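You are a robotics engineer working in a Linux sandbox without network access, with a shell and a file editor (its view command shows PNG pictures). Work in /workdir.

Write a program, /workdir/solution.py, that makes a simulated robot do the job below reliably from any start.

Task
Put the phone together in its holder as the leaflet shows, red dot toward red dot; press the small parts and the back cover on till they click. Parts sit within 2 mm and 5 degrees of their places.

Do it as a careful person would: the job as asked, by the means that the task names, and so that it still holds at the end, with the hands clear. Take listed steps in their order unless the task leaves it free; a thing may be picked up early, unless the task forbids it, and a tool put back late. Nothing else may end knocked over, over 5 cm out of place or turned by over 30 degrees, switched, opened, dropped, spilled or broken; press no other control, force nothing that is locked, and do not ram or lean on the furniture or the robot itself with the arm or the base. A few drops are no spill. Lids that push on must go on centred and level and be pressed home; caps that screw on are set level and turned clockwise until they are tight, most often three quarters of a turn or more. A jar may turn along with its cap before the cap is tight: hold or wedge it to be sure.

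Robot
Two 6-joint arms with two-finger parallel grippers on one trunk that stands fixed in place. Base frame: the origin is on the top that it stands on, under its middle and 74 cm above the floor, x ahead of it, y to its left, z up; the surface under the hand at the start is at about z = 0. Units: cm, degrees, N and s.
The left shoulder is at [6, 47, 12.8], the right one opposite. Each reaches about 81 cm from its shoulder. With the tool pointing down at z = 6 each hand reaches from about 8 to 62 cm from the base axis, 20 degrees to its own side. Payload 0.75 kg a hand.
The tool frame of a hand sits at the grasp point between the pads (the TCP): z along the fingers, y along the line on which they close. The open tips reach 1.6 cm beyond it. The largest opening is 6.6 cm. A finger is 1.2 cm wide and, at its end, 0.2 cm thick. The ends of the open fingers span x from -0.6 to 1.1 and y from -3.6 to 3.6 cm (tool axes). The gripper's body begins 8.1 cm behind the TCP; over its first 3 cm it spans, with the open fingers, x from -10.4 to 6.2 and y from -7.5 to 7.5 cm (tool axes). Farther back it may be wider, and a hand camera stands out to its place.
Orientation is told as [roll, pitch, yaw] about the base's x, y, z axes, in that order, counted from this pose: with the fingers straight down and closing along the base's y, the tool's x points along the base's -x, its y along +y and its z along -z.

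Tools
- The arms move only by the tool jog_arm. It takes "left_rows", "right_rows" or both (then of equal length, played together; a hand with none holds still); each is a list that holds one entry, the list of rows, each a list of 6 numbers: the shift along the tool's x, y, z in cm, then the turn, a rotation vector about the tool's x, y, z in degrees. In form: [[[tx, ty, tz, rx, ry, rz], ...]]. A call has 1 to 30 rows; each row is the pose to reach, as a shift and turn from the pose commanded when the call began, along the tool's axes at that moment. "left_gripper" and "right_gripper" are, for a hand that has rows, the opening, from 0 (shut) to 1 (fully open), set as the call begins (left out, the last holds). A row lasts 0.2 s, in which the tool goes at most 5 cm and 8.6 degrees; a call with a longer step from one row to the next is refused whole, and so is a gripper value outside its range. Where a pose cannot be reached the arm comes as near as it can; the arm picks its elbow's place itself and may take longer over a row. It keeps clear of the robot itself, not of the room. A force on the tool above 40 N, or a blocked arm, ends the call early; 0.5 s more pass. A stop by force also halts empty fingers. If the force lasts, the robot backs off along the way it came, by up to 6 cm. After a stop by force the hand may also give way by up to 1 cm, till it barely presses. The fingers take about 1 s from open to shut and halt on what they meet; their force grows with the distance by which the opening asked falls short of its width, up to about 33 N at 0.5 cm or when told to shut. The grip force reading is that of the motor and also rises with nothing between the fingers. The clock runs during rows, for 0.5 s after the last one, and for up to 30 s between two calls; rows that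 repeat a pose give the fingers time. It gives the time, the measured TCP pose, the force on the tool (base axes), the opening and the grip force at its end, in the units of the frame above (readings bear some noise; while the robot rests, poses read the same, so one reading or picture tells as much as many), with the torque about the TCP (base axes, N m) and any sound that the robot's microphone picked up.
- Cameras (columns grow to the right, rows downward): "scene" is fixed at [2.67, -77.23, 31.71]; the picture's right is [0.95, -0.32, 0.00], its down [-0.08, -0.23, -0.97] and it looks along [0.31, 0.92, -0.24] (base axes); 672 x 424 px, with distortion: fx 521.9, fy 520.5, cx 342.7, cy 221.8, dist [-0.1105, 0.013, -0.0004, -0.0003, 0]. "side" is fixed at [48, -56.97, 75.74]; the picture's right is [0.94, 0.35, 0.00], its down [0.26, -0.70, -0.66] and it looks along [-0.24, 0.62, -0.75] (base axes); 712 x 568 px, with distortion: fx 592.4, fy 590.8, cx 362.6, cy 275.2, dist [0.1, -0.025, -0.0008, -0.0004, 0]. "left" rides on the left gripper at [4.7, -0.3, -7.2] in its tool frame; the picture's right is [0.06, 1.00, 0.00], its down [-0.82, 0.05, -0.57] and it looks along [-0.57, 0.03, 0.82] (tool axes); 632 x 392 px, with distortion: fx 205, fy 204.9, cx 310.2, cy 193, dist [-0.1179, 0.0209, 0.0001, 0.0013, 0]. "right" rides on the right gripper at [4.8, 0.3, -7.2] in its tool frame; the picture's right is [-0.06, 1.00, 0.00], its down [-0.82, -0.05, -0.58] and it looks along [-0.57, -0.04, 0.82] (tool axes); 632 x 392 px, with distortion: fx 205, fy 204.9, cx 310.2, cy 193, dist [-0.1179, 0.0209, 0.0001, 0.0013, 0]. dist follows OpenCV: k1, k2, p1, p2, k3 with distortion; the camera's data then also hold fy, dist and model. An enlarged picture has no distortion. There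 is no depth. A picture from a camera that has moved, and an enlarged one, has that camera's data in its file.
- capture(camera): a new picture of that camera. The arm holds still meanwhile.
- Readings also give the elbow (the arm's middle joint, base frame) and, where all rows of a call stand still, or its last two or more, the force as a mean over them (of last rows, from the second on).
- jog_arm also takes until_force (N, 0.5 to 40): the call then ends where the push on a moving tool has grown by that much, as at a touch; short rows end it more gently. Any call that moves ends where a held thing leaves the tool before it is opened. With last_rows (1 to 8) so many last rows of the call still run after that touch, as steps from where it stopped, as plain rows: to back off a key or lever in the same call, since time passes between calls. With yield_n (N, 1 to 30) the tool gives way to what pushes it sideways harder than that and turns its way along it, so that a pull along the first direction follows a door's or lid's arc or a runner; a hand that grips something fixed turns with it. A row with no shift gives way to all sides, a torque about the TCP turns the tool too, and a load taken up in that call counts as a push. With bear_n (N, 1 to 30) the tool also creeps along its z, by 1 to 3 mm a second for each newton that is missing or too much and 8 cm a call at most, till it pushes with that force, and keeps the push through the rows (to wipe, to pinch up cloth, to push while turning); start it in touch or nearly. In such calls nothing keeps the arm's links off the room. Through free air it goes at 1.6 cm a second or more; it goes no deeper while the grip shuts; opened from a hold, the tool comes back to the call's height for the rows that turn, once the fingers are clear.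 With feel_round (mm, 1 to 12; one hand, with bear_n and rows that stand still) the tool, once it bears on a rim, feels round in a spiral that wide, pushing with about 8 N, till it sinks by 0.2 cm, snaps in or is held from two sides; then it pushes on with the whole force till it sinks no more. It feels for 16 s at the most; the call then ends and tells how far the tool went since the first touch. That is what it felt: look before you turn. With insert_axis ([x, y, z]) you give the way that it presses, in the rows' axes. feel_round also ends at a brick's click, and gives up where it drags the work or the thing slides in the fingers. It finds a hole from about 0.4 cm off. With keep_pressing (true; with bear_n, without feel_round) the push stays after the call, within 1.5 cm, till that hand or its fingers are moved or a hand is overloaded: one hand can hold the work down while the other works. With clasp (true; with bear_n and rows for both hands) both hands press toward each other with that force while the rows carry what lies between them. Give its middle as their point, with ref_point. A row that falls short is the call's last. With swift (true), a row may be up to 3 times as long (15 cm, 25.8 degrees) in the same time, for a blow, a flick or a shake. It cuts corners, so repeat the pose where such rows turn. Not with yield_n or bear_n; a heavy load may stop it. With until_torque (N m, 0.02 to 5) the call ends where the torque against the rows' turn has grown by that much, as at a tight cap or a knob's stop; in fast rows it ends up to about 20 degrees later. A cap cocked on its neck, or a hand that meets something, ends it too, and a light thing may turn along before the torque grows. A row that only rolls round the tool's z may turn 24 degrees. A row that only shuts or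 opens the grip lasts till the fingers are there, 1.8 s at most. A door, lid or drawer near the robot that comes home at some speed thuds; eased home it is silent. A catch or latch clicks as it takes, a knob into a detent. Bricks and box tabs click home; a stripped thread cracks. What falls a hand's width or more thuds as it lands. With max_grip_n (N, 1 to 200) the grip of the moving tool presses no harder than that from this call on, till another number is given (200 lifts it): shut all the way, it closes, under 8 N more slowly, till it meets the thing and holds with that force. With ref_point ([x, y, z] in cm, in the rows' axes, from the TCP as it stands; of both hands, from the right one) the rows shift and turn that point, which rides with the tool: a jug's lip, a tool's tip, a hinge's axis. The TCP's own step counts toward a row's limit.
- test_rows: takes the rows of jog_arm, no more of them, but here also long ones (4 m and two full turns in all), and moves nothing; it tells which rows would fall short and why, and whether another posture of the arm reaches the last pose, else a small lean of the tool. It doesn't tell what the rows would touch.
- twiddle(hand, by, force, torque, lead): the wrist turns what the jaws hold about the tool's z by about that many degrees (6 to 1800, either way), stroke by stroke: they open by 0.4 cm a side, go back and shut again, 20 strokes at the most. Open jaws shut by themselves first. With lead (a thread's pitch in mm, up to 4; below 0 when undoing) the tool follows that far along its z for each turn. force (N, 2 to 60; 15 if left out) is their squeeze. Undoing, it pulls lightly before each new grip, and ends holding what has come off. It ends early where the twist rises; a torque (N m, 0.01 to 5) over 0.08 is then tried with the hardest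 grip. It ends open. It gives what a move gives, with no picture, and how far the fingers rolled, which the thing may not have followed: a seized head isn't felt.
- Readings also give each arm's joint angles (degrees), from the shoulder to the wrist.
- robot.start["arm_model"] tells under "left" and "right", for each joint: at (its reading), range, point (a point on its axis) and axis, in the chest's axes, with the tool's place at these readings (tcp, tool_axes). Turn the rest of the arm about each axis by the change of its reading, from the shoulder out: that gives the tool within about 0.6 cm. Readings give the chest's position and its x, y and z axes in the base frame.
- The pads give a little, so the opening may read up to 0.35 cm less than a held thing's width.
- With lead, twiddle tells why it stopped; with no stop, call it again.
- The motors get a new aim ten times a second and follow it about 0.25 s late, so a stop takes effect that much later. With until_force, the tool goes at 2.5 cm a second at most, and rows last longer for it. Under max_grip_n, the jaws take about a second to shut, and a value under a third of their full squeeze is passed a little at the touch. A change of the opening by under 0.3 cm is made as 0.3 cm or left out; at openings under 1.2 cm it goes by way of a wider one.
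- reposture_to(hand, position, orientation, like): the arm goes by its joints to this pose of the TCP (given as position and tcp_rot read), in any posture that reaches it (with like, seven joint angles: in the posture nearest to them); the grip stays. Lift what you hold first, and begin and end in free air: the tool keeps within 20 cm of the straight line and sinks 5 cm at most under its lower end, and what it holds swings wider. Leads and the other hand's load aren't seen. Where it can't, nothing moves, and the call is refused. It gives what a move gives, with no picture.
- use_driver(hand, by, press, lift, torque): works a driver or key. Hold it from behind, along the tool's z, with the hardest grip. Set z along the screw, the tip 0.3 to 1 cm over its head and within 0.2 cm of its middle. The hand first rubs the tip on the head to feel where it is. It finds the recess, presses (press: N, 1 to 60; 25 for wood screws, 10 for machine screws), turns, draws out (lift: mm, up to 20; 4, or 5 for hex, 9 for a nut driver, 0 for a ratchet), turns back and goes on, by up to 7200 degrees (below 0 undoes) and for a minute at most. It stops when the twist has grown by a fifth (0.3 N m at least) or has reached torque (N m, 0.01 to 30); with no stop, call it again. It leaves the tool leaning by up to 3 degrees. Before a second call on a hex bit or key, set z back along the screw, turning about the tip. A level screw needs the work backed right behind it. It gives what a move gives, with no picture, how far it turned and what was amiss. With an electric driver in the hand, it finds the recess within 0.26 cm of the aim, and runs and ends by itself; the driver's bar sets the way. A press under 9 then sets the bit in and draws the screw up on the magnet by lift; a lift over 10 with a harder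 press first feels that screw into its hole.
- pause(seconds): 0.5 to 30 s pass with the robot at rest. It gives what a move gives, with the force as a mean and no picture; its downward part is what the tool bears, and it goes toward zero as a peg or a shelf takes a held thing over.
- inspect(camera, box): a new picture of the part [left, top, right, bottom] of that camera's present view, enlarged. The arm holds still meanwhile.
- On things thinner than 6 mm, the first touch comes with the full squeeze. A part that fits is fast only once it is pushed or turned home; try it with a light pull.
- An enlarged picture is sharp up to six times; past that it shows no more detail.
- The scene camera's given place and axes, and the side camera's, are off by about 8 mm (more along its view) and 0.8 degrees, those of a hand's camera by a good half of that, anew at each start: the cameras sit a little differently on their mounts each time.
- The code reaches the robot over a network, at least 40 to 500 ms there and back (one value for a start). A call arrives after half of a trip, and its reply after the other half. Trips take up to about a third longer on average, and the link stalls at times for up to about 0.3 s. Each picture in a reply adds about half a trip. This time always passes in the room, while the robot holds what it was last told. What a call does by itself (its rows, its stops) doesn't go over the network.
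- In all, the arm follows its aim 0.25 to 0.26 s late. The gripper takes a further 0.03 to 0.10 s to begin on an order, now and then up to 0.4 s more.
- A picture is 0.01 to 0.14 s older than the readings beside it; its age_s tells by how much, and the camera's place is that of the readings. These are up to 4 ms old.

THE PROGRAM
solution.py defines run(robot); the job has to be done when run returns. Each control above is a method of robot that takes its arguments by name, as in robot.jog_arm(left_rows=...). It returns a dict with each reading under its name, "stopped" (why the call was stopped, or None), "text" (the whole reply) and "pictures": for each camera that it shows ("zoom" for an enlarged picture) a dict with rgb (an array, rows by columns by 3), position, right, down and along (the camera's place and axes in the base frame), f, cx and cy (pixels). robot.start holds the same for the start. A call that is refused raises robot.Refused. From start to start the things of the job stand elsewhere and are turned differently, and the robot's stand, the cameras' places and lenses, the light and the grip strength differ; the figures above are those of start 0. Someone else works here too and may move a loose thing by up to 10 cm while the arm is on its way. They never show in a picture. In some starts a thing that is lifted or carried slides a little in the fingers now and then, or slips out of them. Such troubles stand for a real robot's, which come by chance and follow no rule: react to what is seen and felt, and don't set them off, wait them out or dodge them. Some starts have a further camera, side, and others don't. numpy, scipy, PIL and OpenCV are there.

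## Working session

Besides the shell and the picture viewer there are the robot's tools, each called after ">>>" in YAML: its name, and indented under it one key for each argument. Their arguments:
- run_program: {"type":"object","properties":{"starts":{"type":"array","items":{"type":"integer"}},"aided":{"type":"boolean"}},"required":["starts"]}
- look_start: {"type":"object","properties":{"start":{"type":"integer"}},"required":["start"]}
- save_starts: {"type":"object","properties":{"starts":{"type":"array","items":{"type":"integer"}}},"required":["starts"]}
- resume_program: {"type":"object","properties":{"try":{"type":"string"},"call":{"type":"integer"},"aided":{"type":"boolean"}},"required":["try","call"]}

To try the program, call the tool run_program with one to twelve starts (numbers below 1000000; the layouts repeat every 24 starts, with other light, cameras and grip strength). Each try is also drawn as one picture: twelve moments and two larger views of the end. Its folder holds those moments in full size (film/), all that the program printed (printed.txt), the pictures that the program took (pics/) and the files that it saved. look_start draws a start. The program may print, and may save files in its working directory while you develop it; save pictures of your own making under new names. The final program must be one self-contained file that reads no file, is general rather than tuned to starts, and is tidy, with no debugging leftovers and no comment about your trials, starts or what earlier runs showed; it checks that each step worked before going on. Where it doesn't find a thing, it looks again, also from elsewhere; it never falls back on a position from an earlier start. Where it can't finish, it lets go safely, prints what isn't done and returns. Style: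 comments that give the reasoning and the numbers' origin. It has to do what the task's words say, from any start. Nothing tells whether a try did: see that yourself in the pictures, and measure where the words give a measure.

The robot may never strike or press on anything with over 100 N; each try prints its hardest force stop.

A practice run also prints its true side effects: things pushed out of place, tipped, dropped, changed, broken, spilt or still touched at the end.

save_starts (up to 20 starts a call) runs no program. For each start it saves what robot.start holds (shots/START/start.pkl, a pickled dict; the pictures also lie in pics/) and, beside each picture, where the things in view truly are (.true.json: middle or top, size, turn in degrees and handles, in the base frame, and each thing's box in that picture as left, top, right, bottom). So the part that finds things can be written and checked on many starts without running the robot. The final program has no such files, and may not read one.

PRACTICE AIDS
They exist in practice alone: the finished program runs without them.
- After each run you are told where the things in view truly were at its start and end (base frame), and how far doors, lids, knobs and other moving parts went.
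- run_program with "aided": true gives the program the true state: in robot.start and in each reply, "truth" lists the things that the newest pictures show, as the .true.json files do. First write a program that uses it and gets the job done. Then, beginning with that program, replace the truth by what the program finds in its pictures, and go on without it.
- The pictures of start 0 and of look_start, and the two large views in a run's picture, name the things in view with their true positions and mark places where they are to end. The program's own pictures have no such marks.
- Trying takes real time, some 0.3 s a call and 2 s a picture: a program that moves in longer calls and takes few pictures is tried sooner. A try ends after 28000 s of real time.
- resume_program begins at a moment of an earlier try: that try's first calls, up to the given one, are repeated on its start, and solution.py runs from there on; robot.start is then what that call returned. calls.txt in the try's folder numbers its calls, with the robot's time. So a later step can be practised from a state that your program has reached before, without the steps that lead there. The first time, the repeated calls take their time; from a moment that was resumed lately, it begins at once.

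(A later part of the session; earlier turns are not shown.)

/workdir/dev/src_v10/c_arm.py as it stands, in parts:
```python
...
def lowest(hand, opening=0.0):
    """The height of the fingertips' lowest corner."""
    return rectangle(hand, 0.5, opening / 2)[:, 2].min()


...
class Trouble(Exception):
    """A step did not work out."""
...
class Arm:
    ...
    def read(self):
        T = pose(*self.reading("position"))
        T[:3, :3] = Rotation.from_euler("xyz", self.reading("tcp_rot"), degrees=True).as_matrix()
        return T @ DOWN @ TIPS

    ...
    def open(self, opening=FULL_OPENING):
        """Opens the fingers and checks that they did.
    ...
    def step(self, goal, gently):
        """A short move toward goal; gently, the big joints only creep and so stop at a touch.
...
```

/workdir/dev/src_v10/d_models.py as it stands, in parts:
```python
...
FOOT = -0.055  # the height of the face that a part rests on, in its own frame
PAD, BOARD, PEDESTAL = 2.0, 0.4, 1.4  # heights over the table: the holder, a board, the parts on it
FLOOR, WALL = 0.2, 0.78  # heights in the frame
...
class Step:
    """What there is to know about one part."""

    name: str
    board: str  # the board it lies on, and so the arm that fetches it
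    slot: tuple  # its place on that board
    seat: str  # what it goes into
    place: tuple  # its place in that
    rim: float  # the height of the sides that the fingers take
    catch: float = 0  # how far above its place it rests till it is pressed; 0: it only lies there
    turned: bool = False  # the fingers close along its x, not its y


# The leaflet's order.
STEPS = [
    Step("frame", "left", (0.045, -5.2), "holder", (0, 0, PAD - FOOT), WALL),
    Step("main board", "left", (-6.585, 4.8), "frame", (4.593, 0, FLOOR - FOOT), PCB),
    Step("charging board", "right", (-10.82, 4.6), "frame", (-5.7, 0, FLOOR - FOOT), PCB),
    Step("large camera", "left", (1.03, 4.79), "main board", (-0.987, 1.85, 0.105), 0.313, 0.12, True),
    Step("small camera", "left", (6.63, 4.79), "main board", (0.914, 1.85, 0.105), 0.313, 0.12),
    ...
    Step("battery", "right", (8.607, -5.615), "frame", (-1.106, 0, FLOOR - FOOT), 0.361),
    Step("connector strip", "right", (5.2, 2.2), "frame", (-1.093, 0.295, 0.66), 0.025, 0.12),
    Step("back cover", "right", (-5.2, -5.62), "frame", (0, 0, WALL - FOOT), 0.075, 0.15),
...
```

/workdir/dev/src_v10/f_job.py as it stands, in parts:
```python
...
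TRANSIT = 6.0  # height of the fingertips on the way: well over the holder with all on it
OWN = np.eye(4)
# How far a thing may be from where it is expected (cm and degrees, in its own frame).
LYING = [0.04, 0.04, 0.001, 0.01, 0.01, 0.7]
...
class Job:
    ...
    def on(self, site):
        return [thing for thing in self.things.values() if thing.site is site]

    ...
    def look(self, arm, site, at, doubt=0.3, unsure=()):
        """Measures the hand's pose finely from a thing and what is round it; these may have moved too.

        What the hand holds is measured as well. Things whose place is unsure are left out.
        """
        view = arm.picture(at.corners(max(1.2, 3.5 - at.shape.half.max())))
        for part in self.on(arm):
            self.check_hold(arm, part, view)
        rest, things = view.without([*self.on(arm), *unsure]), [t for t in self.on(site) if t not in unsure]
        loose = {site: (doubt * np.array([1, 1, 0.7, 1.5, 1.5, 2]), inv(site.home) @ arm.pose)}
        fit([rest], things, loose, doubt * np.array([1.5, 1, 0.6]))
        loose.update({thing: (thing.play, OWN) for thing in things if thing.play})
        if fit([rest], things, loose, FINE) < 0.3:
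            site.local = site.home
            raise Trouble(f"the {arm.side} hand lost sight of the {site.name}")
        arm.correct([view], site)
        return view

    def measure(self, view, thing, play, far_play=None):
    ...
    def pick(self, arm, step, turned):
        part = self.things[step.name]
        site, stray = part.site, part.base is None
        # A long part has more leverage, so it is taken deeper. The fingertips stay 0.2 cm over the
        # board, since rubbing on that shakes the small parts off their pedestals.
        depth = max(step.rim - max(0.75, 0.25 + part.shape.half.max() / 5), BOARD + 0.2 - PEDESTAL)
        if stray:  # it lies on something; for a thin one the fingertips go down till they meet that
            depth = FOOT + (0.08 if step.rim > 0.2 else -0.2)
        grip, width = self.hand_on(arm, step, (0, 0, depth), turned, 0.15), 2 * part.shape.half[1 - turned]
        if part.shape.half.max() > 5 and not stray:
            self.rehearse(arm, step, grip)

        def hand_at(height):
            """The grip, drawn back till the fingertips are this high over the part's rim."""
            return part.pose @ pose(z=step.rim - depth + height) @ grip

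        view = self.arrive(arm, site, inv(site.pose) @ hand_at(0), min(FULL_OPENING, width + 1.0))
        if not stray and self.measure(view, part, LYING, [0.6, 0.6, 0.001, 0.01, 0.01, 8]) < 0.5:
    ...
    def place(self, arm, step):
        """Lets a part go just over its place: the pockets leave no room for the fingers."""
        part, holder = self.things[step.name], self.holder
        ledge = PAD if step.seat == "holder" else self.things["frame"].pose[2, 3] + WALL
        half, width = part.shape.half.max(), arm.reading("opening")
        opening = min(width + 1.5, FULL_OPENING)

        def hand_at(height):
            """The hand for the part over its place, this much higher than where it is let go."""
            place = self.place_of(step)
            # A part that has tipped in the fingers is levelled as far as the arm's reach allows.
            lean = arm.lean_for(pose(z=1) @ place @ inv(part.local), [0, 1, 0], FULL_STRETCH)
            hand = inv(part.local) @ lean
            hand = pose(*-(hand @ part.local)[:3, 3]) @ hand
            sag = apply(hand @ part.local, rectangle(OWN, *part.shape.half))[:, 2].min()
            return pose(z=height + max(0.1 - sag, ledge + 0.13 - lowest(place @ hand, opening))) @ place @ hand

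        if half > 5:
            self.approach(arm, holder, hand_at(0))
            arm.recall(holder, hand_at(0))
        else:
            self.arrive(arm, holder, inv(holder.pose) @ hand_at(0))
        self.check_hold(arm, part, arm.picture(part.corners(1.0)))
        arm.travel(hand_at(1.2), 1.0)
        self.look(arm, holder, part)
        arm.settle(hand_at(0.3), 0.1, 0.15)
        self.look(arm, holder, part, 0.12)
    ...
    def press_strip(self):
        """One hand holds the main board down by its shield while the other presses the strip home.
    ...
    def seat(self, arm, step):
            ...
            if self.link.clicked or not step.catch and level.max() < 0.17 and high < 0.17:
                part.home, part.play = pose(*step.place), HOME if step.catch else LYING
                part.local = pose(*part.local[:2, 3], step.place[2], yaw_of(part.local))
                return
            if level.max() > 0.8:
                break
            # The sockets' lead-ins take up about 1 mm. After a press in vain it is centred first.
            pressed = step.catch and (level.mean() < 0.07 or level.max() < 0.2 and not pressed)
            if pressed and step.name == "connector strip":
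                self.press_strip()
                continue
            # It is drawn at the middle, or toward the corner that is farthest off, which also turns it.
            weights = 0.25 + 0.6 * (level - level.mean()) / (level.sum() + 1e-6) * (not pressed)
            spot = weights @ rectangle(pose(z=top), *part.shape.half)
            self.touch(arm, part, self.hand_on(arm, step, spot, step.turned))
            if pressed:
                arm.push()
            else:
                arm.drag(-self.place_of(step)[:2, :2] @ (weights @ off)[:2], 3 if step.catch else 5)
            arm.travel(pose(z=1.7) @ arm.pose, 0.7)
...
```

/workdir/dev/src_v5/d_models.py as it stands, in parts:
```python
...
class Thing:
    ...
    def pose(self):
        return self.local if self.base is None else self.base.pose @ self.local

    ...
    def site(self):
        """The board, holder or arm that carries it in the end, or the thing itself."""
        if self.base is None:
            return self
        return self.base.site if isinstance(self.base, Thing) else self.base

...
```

```bash
cd /workdir/runs; for s in 14 17 21; do echo "== $s"; awk '/checkpoint.*pick connector/{f=1} /checkpoint.*pick back/{f=0} f' 103_start$s/log.txt | grep -v trace | cut -c1-190 | head -42; done
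```

```text
== 14
[736 913s] == checkpoint 736 pick connector strip cpu 11
[741 920s]   locate right right True 162 share 1.00 shift [ 0.6  -0.3  -0.05] turn [-1.07 -3.73  1.29]
[741 920s]   measure connector strip in right 163 share 1.00 off [ 0.01 -0.01  0.    0.   -0.   -0.15] local [5.21 2.19 1.4 ]
[744 923s]   look right right 164 share 1.00 shift [ 0.62 -0.24 -0.11] turn [-1.09 -3.66  1.42] z 2.80 | conn 1.00 [0 0 0]
[746 925s]   settle True 2 calls [0.1  0.15] {} z 1.93 miss [ 0.07  0.02 -0.01] [0.1 0.1 0.1] F [-0.8, 0.5, 1.0]
[748 926s]   look right right 165 share 1.00 shift [ 0.62 -0.24 -0.1 ] turn [-1.07 -3.64  1.42] z 1.87 | conn 1.00 [ 0 -1  0]
[750 928s]   settle True 2 calls [0.12 0.15] {} z 1.22 miss [ 0.08 -0.   -0.05] [-0.   0.1  0.1] F [1.0, 0.7, 1.6]
[754 931s]   settle True 4 calls [0.1  0.06] {'lane': None} z 0.60 miss [ 0.06  0.05 -0.06] [-0.2 -0.1  0. ] F [0.5, 0.2, -0.8]
[755 933s]   grip (7,) {} 0.8 17.7
[757 934s]   look right right 166 share 0.91 shift [ 0.65 -0.23 -0.12] turn [-1.08 -3.66  1.43] z 0.55 | conn 0.90 [0 9 3]
[760 937s]   measure connector strip in hand 167 share 0.89 off [-0.    0.    0.    0.01  0.03 -0.02] local [-0.03 -0.05 -0.85]
[760 937s] == checkpoint 760 place connector strip cpu 11
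[765 944s]   locate right holder True 168 share 0.87 shift [ 0.28  1.57 -0.09] turn [ 1.37 -2.33  1.29]
[766 944s]   measure connector strip in hand 169 share 0.95 off [ 0.01  0.    0.05 10.03  0.33 -0.02] local [-0.04 -0.2  -0.87]
[766 944s]   measure connector strip in hand 170 share 0.95 off [ 0.01  0.    0.05 10.04  0.34 -0.02] local [-0.04 -0.2  -0.87]
[769 947s]   measure connector strip in hand 171 share 0.94 off [ 0.    0.    0.    0.05 -0.    0.07] local [-0.04 -0.2  -0.88]
[769 947s]   look right holder 172 share 0.85 shift [ 0.26  1.46 -0.35] turn [ 1.11 -2.96  0.86] z 4.03 | fram 0.73 [ 0  0 -1] | main 0.62 [ 2 -3  1] | char 0.00 [0 0 0]
[775 952s]   settle True 6 calls [0.1  0.15] {} z 3.47 miss [ 0.03 -0.09 -0.12] [-0.1  0.3 -0.2] F [-0.7, -0.2, -1.0]
[777 953s]   measure connector strip in hand 173 share 0.96 off [ 0.   -0.    0.    0.05 -0.12  0.04] local [-0.04 -0.2  -0.88]
[777 953s]   look right holder 174 share 0.85 shift [ 0.24  1.45 -0.36] turn [ 1.08 -3.05  0.85] z 3.35 | fram 0.74 [ 0  0 -1] | main 0.57 [ 2 -3  0] | char 0.08 [ 0 -2  0]
[788 962s]   settle True 11 calls [0.03 0.07 0.26] {'lane': 0.05} z 3.17 miss [ 0.01 -0.01 -0.02] [-0.1  0.1 -0.2] F [-1.3, 0.4, -0.5]
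[790 964s]   measure connector strip in hand 175 share 0.97 off [ 0.    0.    0.    0.08  0.21 -0.03] local [-0.03 -0.2  -0.88]
[790 964s]   look right holder 176 share 0.82 shift [ 0.24  1.45 -0.36] turn [ 1.08 -3.07  0.86] z 3.16 | fram 0.71 [ 0  0 -1] | main 0.48 [ 2 -3  1] | char 0.50 [ 0 -1  0]
[791 965s]   grip (2.3,) {} 2.31 0.0
[793 969s]   grip () {} 6.61 0.0
[793 969s] == checkpoint 793 seat connector strip cpu 12
[795 970s]   look right holder 177 share 0.77 shift [ 0.18  1.43 -0.36] turn [ 0.87 -3.6   0.9 ] z 4.48 | fram 0.74 [ 0 -1  0] | main 0.50 [ 1 -3  1] | char 0.32 [ 3 -4  0] | conn 0.97 [0 0 
[795 970s]   measure connector strip in frame 178 share 0.98 off [-0.    0.37  0.01 18.83  0.27 -0.62] local [-1.1   0.67  0.79]
[795 970s]   OFFSETS connector strip share 0.98 off [-0.    0.37  0.01 18.83  0.27 -0.62]
[796 974s]   grip () {} 0.0 1.8
[801 979s]   settle True 5 calls [0.1  0.15] {} z 3.38 miss [-0.    0.05 -0.07] [0. 0. 0.] F [1.5, 4.0, 0.0]
[809 1002s]   settle True 8 calls [0.07 0.08] {'lane': 0.1} z 3.00 miss [-0.04 -0.02  0.03] [0.1 0.2 0.2] F [-1.1, 0.1, 1.3]
[814 1008s]      drag (array([-0.37, -0.01]), 3) from [29.85  0.29  3.03] (-11 -10 -28|1) (-20 -29 -52|1) (-42 -22 -56|2) (-54 -17 -56|1) (-67 -26 -82|-1)
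[816 1012s]   grip () {} 6.58 0.0
[818 1012s]   look right holder 179 share 0.44 shift [-0.04  1.35  0.08] turn [ 1.42 -3.67  2.17] z 4.12 | fram 0.51 [ 0 -2  1] | main 0.06 [ 5 -2  2] | char 0.34 [-2 -4  2] | conn 0.98 [ 0 
[818 1012s]   measure connector strip in frame 180 share 0.94 off [ 0.53  0.36  0.02 10.94 -1.39 -0.94] local [-0.57  0.66  0.8 ]
[818 1012s]   OFFSETS connector strip share 0.94 off [ 0.53  0.36  0.02 10.94 -1.39 -0.94]
[821 1015s]   look right holder 181 share 0.61 shift [0.08 1.69 0.04] turn [ 1.95 -3.48  1.94] z 4.13 | fram 0.64 [-1 -1  1] | main 0.30 [-7 -5 -2] | char 0.65 [ 6 -4  2] | conn 0.94 [53 36 
[822 1020s]   grip () {} 0.0 12.3
[823 1021s]   settle True 1 calls [0.1  0.15] {} z 3.38 miss [-0.03  0.09 -0.04] [ 0.1 -0.4  0.1] F [1.4, 1.9, 0.4]
[828 1036s]   settle True 5 calls [0.07 0.08] {'lane': 0.1} z 3.00 miss [ 0.04 -0.05  0.04] [-0.1  0.2 -0. ] F [-0.5, -1.1, -0.2]
[834 1042s]      drag (array([-0.38,  0.51]), 3) from [29.97 -0.37  3.05] (-4 0 -11|3) (-6 -2 -13|4) (-15 4 -12|4) (-31 40 -17|5) (-37 53 -23|4) (-36 55 -23|3)
== 17
[802 1050s] == checkpoint 802 pick connector strip cpu 11
[807 1057s]   locate right right True 181 share 1.00 shift [ 0.69 -0.06 -0.01] turn [ 0.32  1.24 -1.09]
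[807 1057s]   measure connector strip in right 182 share 1.00 off [ 0.01 -0.01 -0.    0.   -0.   -0.19] local [5.21 2.19 1.4 ]
[810 1060s]   look right right 183 share 1.00 shift [ 0.74 -0.09 -0.03] turn [ 0.33  1.25 -1.16] z 2.82 | conn 1.00 [0 0 1]
[812 1062s]   settle True 2 calls [0.1  0.15] {} z 1.92 miss [ 0.06 -0.   -0.08] [-0.1  0.1  0.1] F [-0.7, -0.4, 0.4]
[814 1063s]   look right right 184 share 1.00 shift [ 0.76 -0.12 -0.02] turn [ 0.33  1.24 -1.18] z 1.82 | conn 1.00 [0 0 1]
[818 1067s]   settle True 4 calls [0.12 0.15] {} z 1.22 miss [ 0.05  0.07 -0.03] [ 0.1 -0.   0. ] F [-0.8, -0.8, 0.7]
[822 1071s]   settle True 4 calls [0.1  0.06] {'lane': None} z 0.60 miss [ 0.02  0.01 -0.04] [0.1 0.1 0. ] F [0.0, -0.9, 0.2]
[823 1073s]   grip (7,) {} 0.86 6.0
[825 1074s]   look right right 185 share 0.89 shift [ 0.79 -0.13 -0.02] turn [ 0.31  1.23 -1.18] z 0.52 | conn 0.89 [-2  4  2]
[828 1077s]   measure connector strip in hand 186 share 0.90 off [-0.   -0.   -0.    0.02  0.31 -0.02] local [-0.   -0.04 -0.88]
[828 1077s] == checkpoint 828 place connector strip cpu 12
[833 1085s]   locate right holder True 187 share 0.87 shift [ 0.47  0.34 -0.1 ] turn [-0.02  2.61 -6.91]
[834 1085s]   measure connector strip in hand 188 share 0.90 off [ 0.    0.   -0.01  0.03  0.52  0.03] local [-0.01 -0.04 -0.87]
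[837 1088s]   measure connector strip in hand 189 share 0.89 off [ 0.01  0.   -0.    0.03  0.51  0.03] local [-0.01 -0.04 -0.87]
[837 1088s]   look right holder 190 share 0.90 shift [ 0.43  0.36 -0.09] turn [ 0.15  2.04 -7.02] z 4.21 | fram 0.92 [ 2 -2 -2] | main 0.62 [ 2 -4  2] | char 0.00 [0 1 0]
[839 1090s]   settle True 2 calls [0.1  0.15] {} z 3.28 miss [0.01 0.08 0.13] [-0.2 -0.2 -0. ] F [-0.3, 0.0, 1.2]
[841 1091s]   measure connector strip in hand 191 share 0.92 off [ 0.   -0.    0.03  8.66  0.63 -0.01] local [-0.   -0.18 -0.89]
[841 1091s]   measure connector strip in hand 192 share 0.92 off [ 0.   -0.    0.03  8.65  0.63 -0.01] local [-0.   -0.18 -0.89]
[841 1091s]   look right holder 193 share 0.86 shift [ 0.44  0.35 -0.09] turn [ 0.21  1.97 -7.02] z 3.34 | fram 0.88 [ 2 -2 -2] | main 0.49 [1 0 1] | char 0.28 [0 0 0]
[851 1106s]   settle True 10 calls [0.03 0.07 0.26] {'lane': 0.05} z 3.15 miss [0.02 0.   0.04] [-8.1 -0.1 -0.2] F [-0.2, -1.7, 0.7]
[852 1106s]   measure connector strip in hand 194 share 0.98 off [ 0.    0.    0.    0.05 -0.06 -0.02] local [-0.01 -0.18 -0.89]
[852 1106s]   look right holder 195 share 0.87 shift [ 0.45  0.36 -0.08] turn [ 0.21  1.96 -7.02] z 3.21 | fram 0.91 [ 2 -2 -2] | main 0.52 [ 1 -3  2] | char 0.14 [ 0 -1  0]
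[853 1108s]   grip (2.36,) {} 2.34 0.1
[855 1112s]   grip () {} 6.59 0.0
[855 1112s] == checkpoint 855 seat connector strip cpu 12
[857 1113s]   look right holder 196 share 0.83 shift [ 0.39  0.38 -0.07] turn [ 0.04  1.4  -6.96] z 4.43 | fram 0.83 [ 3 -3  0] | main 0.54 [ 1 -3 -2] | char 0.54 [ 3 -4 -1] | conn 0.98 [0 0
[857 1113s]   measure connector strip in frame 197 share 0.97 off [ 0.   -0.02 -0.   -0.03  0.2   2.96] local [-1.09  0.27  0.78]
[857 1113s]   OFFSETS connector strip share 0.97 off [ 0.   -0.02 -0.   -0.03  0.2   2.96]
[858 1118s]   grip () {} 0.0 19.5
[860 1120s]   settle True 2 calls [0.1  0.15] {} z 3.37 miss [0.05 0.07 0.06] [-0.  -0.2  0. ] F [0.2, 1.1, 1.4]
[867 1140s]   settle True 7 calls [0.07 0.08] {'lane': 0.1} z 2.99 miss [0.04 0.   0.06] [ 0.2 -0.1 -0.1] F [-0.7, -2.0, 1.3]
[874 1148s]      drag (array([0.03, 0.  ]), 3) from [29.62  0.6   3.05] (-6 -8 -19|3) (-6 -9 -21|4) (-6 -10 -20|3) (-6 -10 -20|3) (-6 -11 -20|3) (-4 -8 -21|6) (-1 -5 -21|3)
[876 1152s]   grip () {} 6.59 0.2
[878 1153s]   look right holder 198 share 0.82 shift [ 0.39  0.39 -0.07] turn [-0.06  1.4  -6.93] z 4.31 | fram 0.79 [ 4 -4  0] | main 0.57 [3 0 0] | char 0.37 [ 1 -1 -1] | conn 0.97 [ 0 -2 
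[878 1153s]   measure connector strip in frame 199 share 0.98 off [ 0.07 -0.02 -0.01  0.05  0.14  3.14] local [-1.02  0.28  0.77]
[878 1153s]   OFFSETS connector strip share 0.98 off [ 0.07 -0.02 -0.01  0.05  0.14  3.14]
[879 1158s]   grip () {} 0.0 16.0
[881 1160s]   settle True 2 calls [0.1  0.15] {} z 3.37 miss [ 0.05 -0.02  0.01] [-0. -0. -0.] F [-1.2, -1.5, 0.7]
[887 1179s]   settle True 6 calls [0.07 0.08] {'lane': 0.1} z 2.99 miss [0.   0.04 0.07] [-0.   0.1  0.1] F [-0.2, 1.1, 1.0]
[892 1185s]      drag (array([0.03, 0.07]), 3) from [29.57  0.51  3.06] (-3 -3 -18|4) (-3 -3 -19|4) (-2 -3 -19|4) (0 1 -20|4) (2 2 -20|1)
[894 1189s]   grip () {} 6.59 0.0
== 21
[951 1175s] == checkpoint 951 pick connector strip cpu 11
[956 1182s]   locate right right True 186 share 1.00 shift [ 0.2  -0.06 -0.03] turn [-0.73  0.81 -0.45]
[956 1182s]   measure connector strip in right 187 share 1.00 off [ 0.01 -0.01  0.    0.   -0.   -0.1 ] local [5.21 2.19 1.4 ]
[959 1185s]   look right right 188 share 1.00 shift [ 0.23 -0.05 -0.03] turn [-0.74  0.88 -0.39] z 2.77 | conn 1.00 [ 0 -1  0]
[962 1187s]   settle True 3 calls [0.1  0.15] {} z 1.92 miss [ 0.06 -0.02 -0.03] [-0.   0.1  0. ] F [-0.1, -0.8, 0.7]
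[964 1188s]   look right right 189 share 1.00 shift [ 0.22 -0.06 -0.05] turn [-0.74  0.91 -0.41] z 1.82 | conn 1.00 [ 0 -1  1]
[967 1191s]   settle True 3 calls [0.12 0.15] {} z 1.22 miss [0.11 0.03 0.07] [-0.2 -0.1 -0. ] F [2.3, 2.0, -0.8]
[970 1193s]   settle True 3 calls [0.1  0.06] {'lane': None} z 0.60 miss [0.08 0.05 0.02] [-0.2 -0.2 -0.1] F [-0.5, 0.3, 1.1]
[971 1195s]   grip (7,) {} 0.83 12.6
[973 1196s]   look right right 190 share 0.93 shift [ 0.26 -0.07 -0.06] turn [-0.77  0.89 -0.38] z 0.48 | conn 0.93 [-2  9  2]
[976 1199s]   measure connector strip in hand 191 share 0.95 off [-0.   -0.    0.    0.03  0.18  0.02] local [ 0.03 -0.04 -0.92]
[976 1199s] == checkpoint 976 place connector strip cpu 12
[981 1206s]   locate right holder True 192 share 0.87 shift [ 0.47 -0.49 -0.08] turn [-1.42  0.99  4.41]
[982 1206s]   measure connector strip in hand 193 share 0.89 off [ 0.   -0.    0.    0.03  0.16  0.05] local [ 0.02 -0.05 -0.92]
[985 1209s]   measure connector strip in hand 194 share 0.89 off [ 0.01 -0.    0.    0.03  0.27  0.03] local [ 0.02 -0.05 -0.92]
[985 1209s]   look right holder 195 share 0.91 shift [ 0.42 -0.5  -0.07] turn [-1.31  0.64  4.34] z 4.22 | fram 0.93 [-1  0  0] | main 0.56 [ 0 -4  1] | char 0.00 [0 0 0]
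[988 1212s]   settle True 3 calls [0.1  0.15] {} z 3.27 miss [-0.07 -0.04  0.  ] [ 0.1  0.2 -0.2] F [-2.1, -3.9, -0.1]
[990 1213s]   measure connector strip in hand 196 share 0.91 off [ 0.01 -0.    0.    0.03  0.11  0.02] local [ 0.02 -0.05 -0.92]
[990 1213s]   look right holder 197 share 0.89 shift [ 0.42 -0.49 -0.06] turn [-1.27  0.59  4.34] z 3.30 | fram 0.92 [-1  0  0] | main 0.57 [ 0 -4  1] | char 0.00 [1 0 0]
[999 1228s]   settle True 9 calls [0.03 0.07 0.26] {'lane': 0.05} z 2.97 miss [ 0.02 -0.    0.03] [-0.   0.1  0. ] F [-1.6, -2.4, 0.3]
[1001 1229s]   measure connector strip in hand 198 share 0.89 off [ 0.01 -0.    0.    0.03  0.19  0.03] local [ 0.02 -0.05 -0.92]
[1001 1229s]   look right holder 199 share 0.88 shift [ 0.43 -0.48 -0.08] turn [-1.23  0.58  4.35] z 2.98 | fram 0.92 [-1  0  0] | main 0.54 [ 0 -4  1] | char 0.08 [0 0 0]
[1012 1238s]   settle True 11 calls [0.03 0.07 0.26] {'lane': 0.05} z 2.97 miss [-0.01 -0.01 -0.04] [-0.  0.  0.] F [1.0, 0.6, 0.0]
[1014 1239s]   measure connector strip in hand 200 share 0.92 off [ 0.01 -0.    0.    0.03  0.23  0.04] local [ 0.02 -0.05 -0.92]
[1014 1239s]   look right holder 201 share 0.88 shift [ 0.45 -0.49 -0.07] turn [-1.19  0.57  4.35] z 2.94 | fram 0.93 [-2  0  0] | main 0.56 [ 1 -4  1] | char 0.00 [1 0 0]
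[1015 1240s]   grip (2.33,) {} 2.33 0.1
[1017 1244s]   grip () {} 6.6 0.1
[1017 1244s] == checkpoint 1017 seat connector strip cpu 12
[1019 1245s]   look right holder 202 share 0.81 shift [ 0.43 -0.48 -0.07] turn [-1.29  0.28  4.34] z 4.28 | fram 0.84 [-1  0  0] | main 0.49 [ 0 -3  1] | char 0.47 [ 3 -4  0] | conn 0.92 [0 
[1019 1245s]   measure connector strip in frame 203 share 1.00 off [ 0.04  0.36 -0.01 18.61  0.55 -0.74] local [-1.05  0.65  0.77]
[1019 1245s]   OFFSETS connector strip share 1.00 off [ 0.04  0.36 -0.01 18.61  0.55 -0.74]
[1020 1249s]   grip () {} 0.0 19.5
[1023 1252s]   settle True 3 calls [0.1  0.15] {} z 3.36 miss [-0.07  0.07 -0.07] [ 0.1 -0.   0.2] F [1.5, 4.7, -1.4]
[1027 1260s]   settle True 4 calls [0.07 0.08] {'lane': 0.1} z 2.98 miss [0.01 0.   0.03] [0.  0.2 0.2] F [1.4, 0.9, 0.5]
[1033 1267s]      drag (array([-0.36,  0.01]), 3) from [29.76 -0.07  3.01] (-5 0 -6|5) (-5 0 -6|8) (-5 0 -6|8) (-36 -15 -15|4) (-65 -18 -25|2) (-65 -19 -26|2)
[1035 1271s]   grip () {} 6.56 0.0
[1037 1272s]   look right holder 204 share 0.89 shift [ 0.5  -0.53 -0.08] turn [-1.34  0.28  4.04] z 4.32 | fram 0.82 [ 4 -2  1] | main 0.81 [ 1 -3  1] | char 0.71 [ 3 -2 -1] | conn 1.00 [ 4
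[1037 1272s]   measure connector strip in frame 205 share 0.98 off [ 0.08  0.32  0.   12.69  0.3  -0.64] local [-1.01  0.62  0.78]
[1037 1272s]   OFFSETS connector strip share 0.98 off [ 0.08  0.32  0.   12.69  0.3  -0.64]
[1038 1276s]   grip () {} 0.0 25.5
[1043 1280s]   settle True 5 calls [0.1  0.15] {} z 3.38 miss [ 0.06  0.04 -0.09] [ 0.  -0.1 -0. ] F [1.3, 4.3, 0.7]
[1049 1293s]   settle True 6 calls [0.07 0.08] {'lane': 0.1} z 3.00 miss [0.05 0.02 0.03] [-0.1 -0.1 -0. ] F [-1.2, -1.4, 0.7]
```

```bash
cd /workdir/runs; for d in 103_start* 09[5-9]_start* 100_start*; do [ -f $d/log.txt ] || continue; awk -v d=$d '/checkpoint.*pick connector/{f=1} /checkpoint.*pick back/{f=0} f&&/grip \(7|grip \(8|grip \(15/&&!g{g=$0} f&&/connector strip in hand/&&!s{h=$0} f&&/OFFSETS/&&!s{s=$0} END{if(s){sub(/.*\{\}/,"",g); sub(/.*local/,"",h); sub(/.*off/,"",s); print d,g,h,s}}' $d/log.txt; done
```

```text
103_start0  0.91 19.2  [-0.33 -0.01 -0.7 ]  [ 0.04 -0.01 -0.   -0.03  0.13 -0.07]
103_start10  0.94 14.8  [-0.02 -0.02 -0.9 ]  [ 0.   -0.01 -0.   -0.02  0.11  0.  ]
103_start14  0.8 17.7  [-0.03 -0.2  -0.88]  [-0.    0.37  0.01 18.83  0.27 -0.62]
103_start16  0.91 16.1  [-0.31 -0.01 -0.84]  [ 0.02 -0.03 -0.   -0.05  0.14 -0.01]
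103_start17  0.86 6.0  [-0.01 -0.18 -0.89]  [ 0.   -0.02 -0.   -0.03  0.2   2.96]
103_start18  0.93 8.5  [-0.41 -0.   -0.68]  [ 0.02 -0.03 -0.01 -0.01  0.05 -0.24]
103_start19  0.9 16.1  [-0.03 -0.01 -0.73]  [ 0.05 -0.06  0.    0.    0.06 -0.16]
103_start20  0.94 7.5  [-0.1  -0.01 -0.66]  [ 0.02 -0.03 -0.   -0.04  0.11 -0.04]
103_start21  0.83 12.6  [ 0.02 -0.05 -0.92]  [ 0.04  0.36 -0.01 18.61  0.55 -0.74]
103_start22  0.91 16.9  [-0.38 -0.   -0.59]  [-0.02 -0.01 -0.    0.08  0.09  0.01]
103_start23  0.91 16.1  [-0.05 -0.01 -0.81]  [ 0.02 -0.01 -0.   -0.06  0.12 -0.24]
103_start3  0.95 5.7  [ 0.03 -0.01 -0.79]  [ 0.   -0.04 -0.   -0.02  0.1  -0.04]
098_start10   [-0.02 -0.01 -0.12]  [ 0.    0.03 -0.02 -0.07 -0.93 -0.17]
098_start2   [-0.13 -0.01 -0.56]  [ 0.01 -0.02 -0.    0.02  0.09 -0.03]
```

```bash
cd /workdir/dev; python3 - <<'E'
import re
def sub(f,a,b):
    s=open(f).read(); assert s.count(a)==1,(f,a,s.count(a)); open(f,'w').write(s.replace(a,b))
J='src/f_job.py'; M='src/d_models.py'
sub(J,'''            site.local = site.home
            raise Trouble(f"the {arm.side} hand lost sight of the {site.name}")
''','''            site.local = site.home
            # A long part in the hand can hide the site; the error that was rehearsed then stands.
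            if not any(part.shape.half.max() > LONG for part in self.on(arm)):
                raise Trouble(f"the {arm.side} hand lost sight of the {site.name}")
''')
sub(J,'''OWN = np.eye(4)
''','''LONG = 5.0  # half the length from which a part in the hand hides the holder from the camera
OWN = np.eye(4)
''')
sub(J,'''        # A long part has more leverage, so it is taken deeper. The fingertips stay 0.2 cm over the
        # board, since rubbing on that shakes the small parts off their pedestals.
        depth = max(step.rim - max(0.75, 0.25 + part.shape.half.max() / 5), BOARD + 0.2 - PEDESTAL)
''','''        # The grip has to outlast a slide of some 0.6 cm, and a long part has more leverage. The
        # fingertips stay over the board, since rubbing on that shakes parts off their pedestals;
        # the last part is alone there.
        depth = max(step.rim - max(0.75, 0.25 + part.shape.half.max() / 5),
                    BOARD - PEDESTAL + (0.2 if step is STEPS[-1] else 0.3))
''')
sub(J,'if part.shape.half.max() > 5 and not stray:','if part.shape.half.max() > LONG and not stray:')
sub(J,'        if half > 5:\n','        if half > LONG:\n')
sub(J,'''        ledge = PAD if step.seat == "holder" else self.things["frame"].pose[2, 3] + WALL
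''','')
sub(J,'''            return pose(z=height + max(0.1 - sag, ledge + 0.13 - lowest(place @ hand, opening))) @ place @ hand
''','''            lift = max(0.1 - sag, step.ledge + 0.13 - lowest(place @ hand, opening))
            return pose(z=height + lift) @ place @ hand
''')
sub(J,'''            if pressed and step.name == "connector strip":
                self.press_strip()
                continue
''','''            if step.name == "connector strip":
                if not pressed:  # it rolls over if it is drawn, so it is picked up again instead
                    break
                self.press_strip()
                continue
''')
sub(M,'''    turned: bool = False  # the fingers close along its x, not its y
''','''    turned: bool = False  # the fingers close along its x, not its y
    ledge: float = PAD - FOOT + WALL  # how high over the table the things are that its fingers open over
''')
sub(M,'''(0, 0, PAD - FOOT), WALL),''','''(0, 0, PAD - FOOT), WALL, ledge=PAD),''')
sub(M,'''(-1.093, 0.295, 0.66), 0.025, 0.12),''','''(-1.093, 0.295, 0.66), 0.025, 0.12, ledge=2.67),''')
E
python3 mk3.py r1.py
```

```text
(no output)
```

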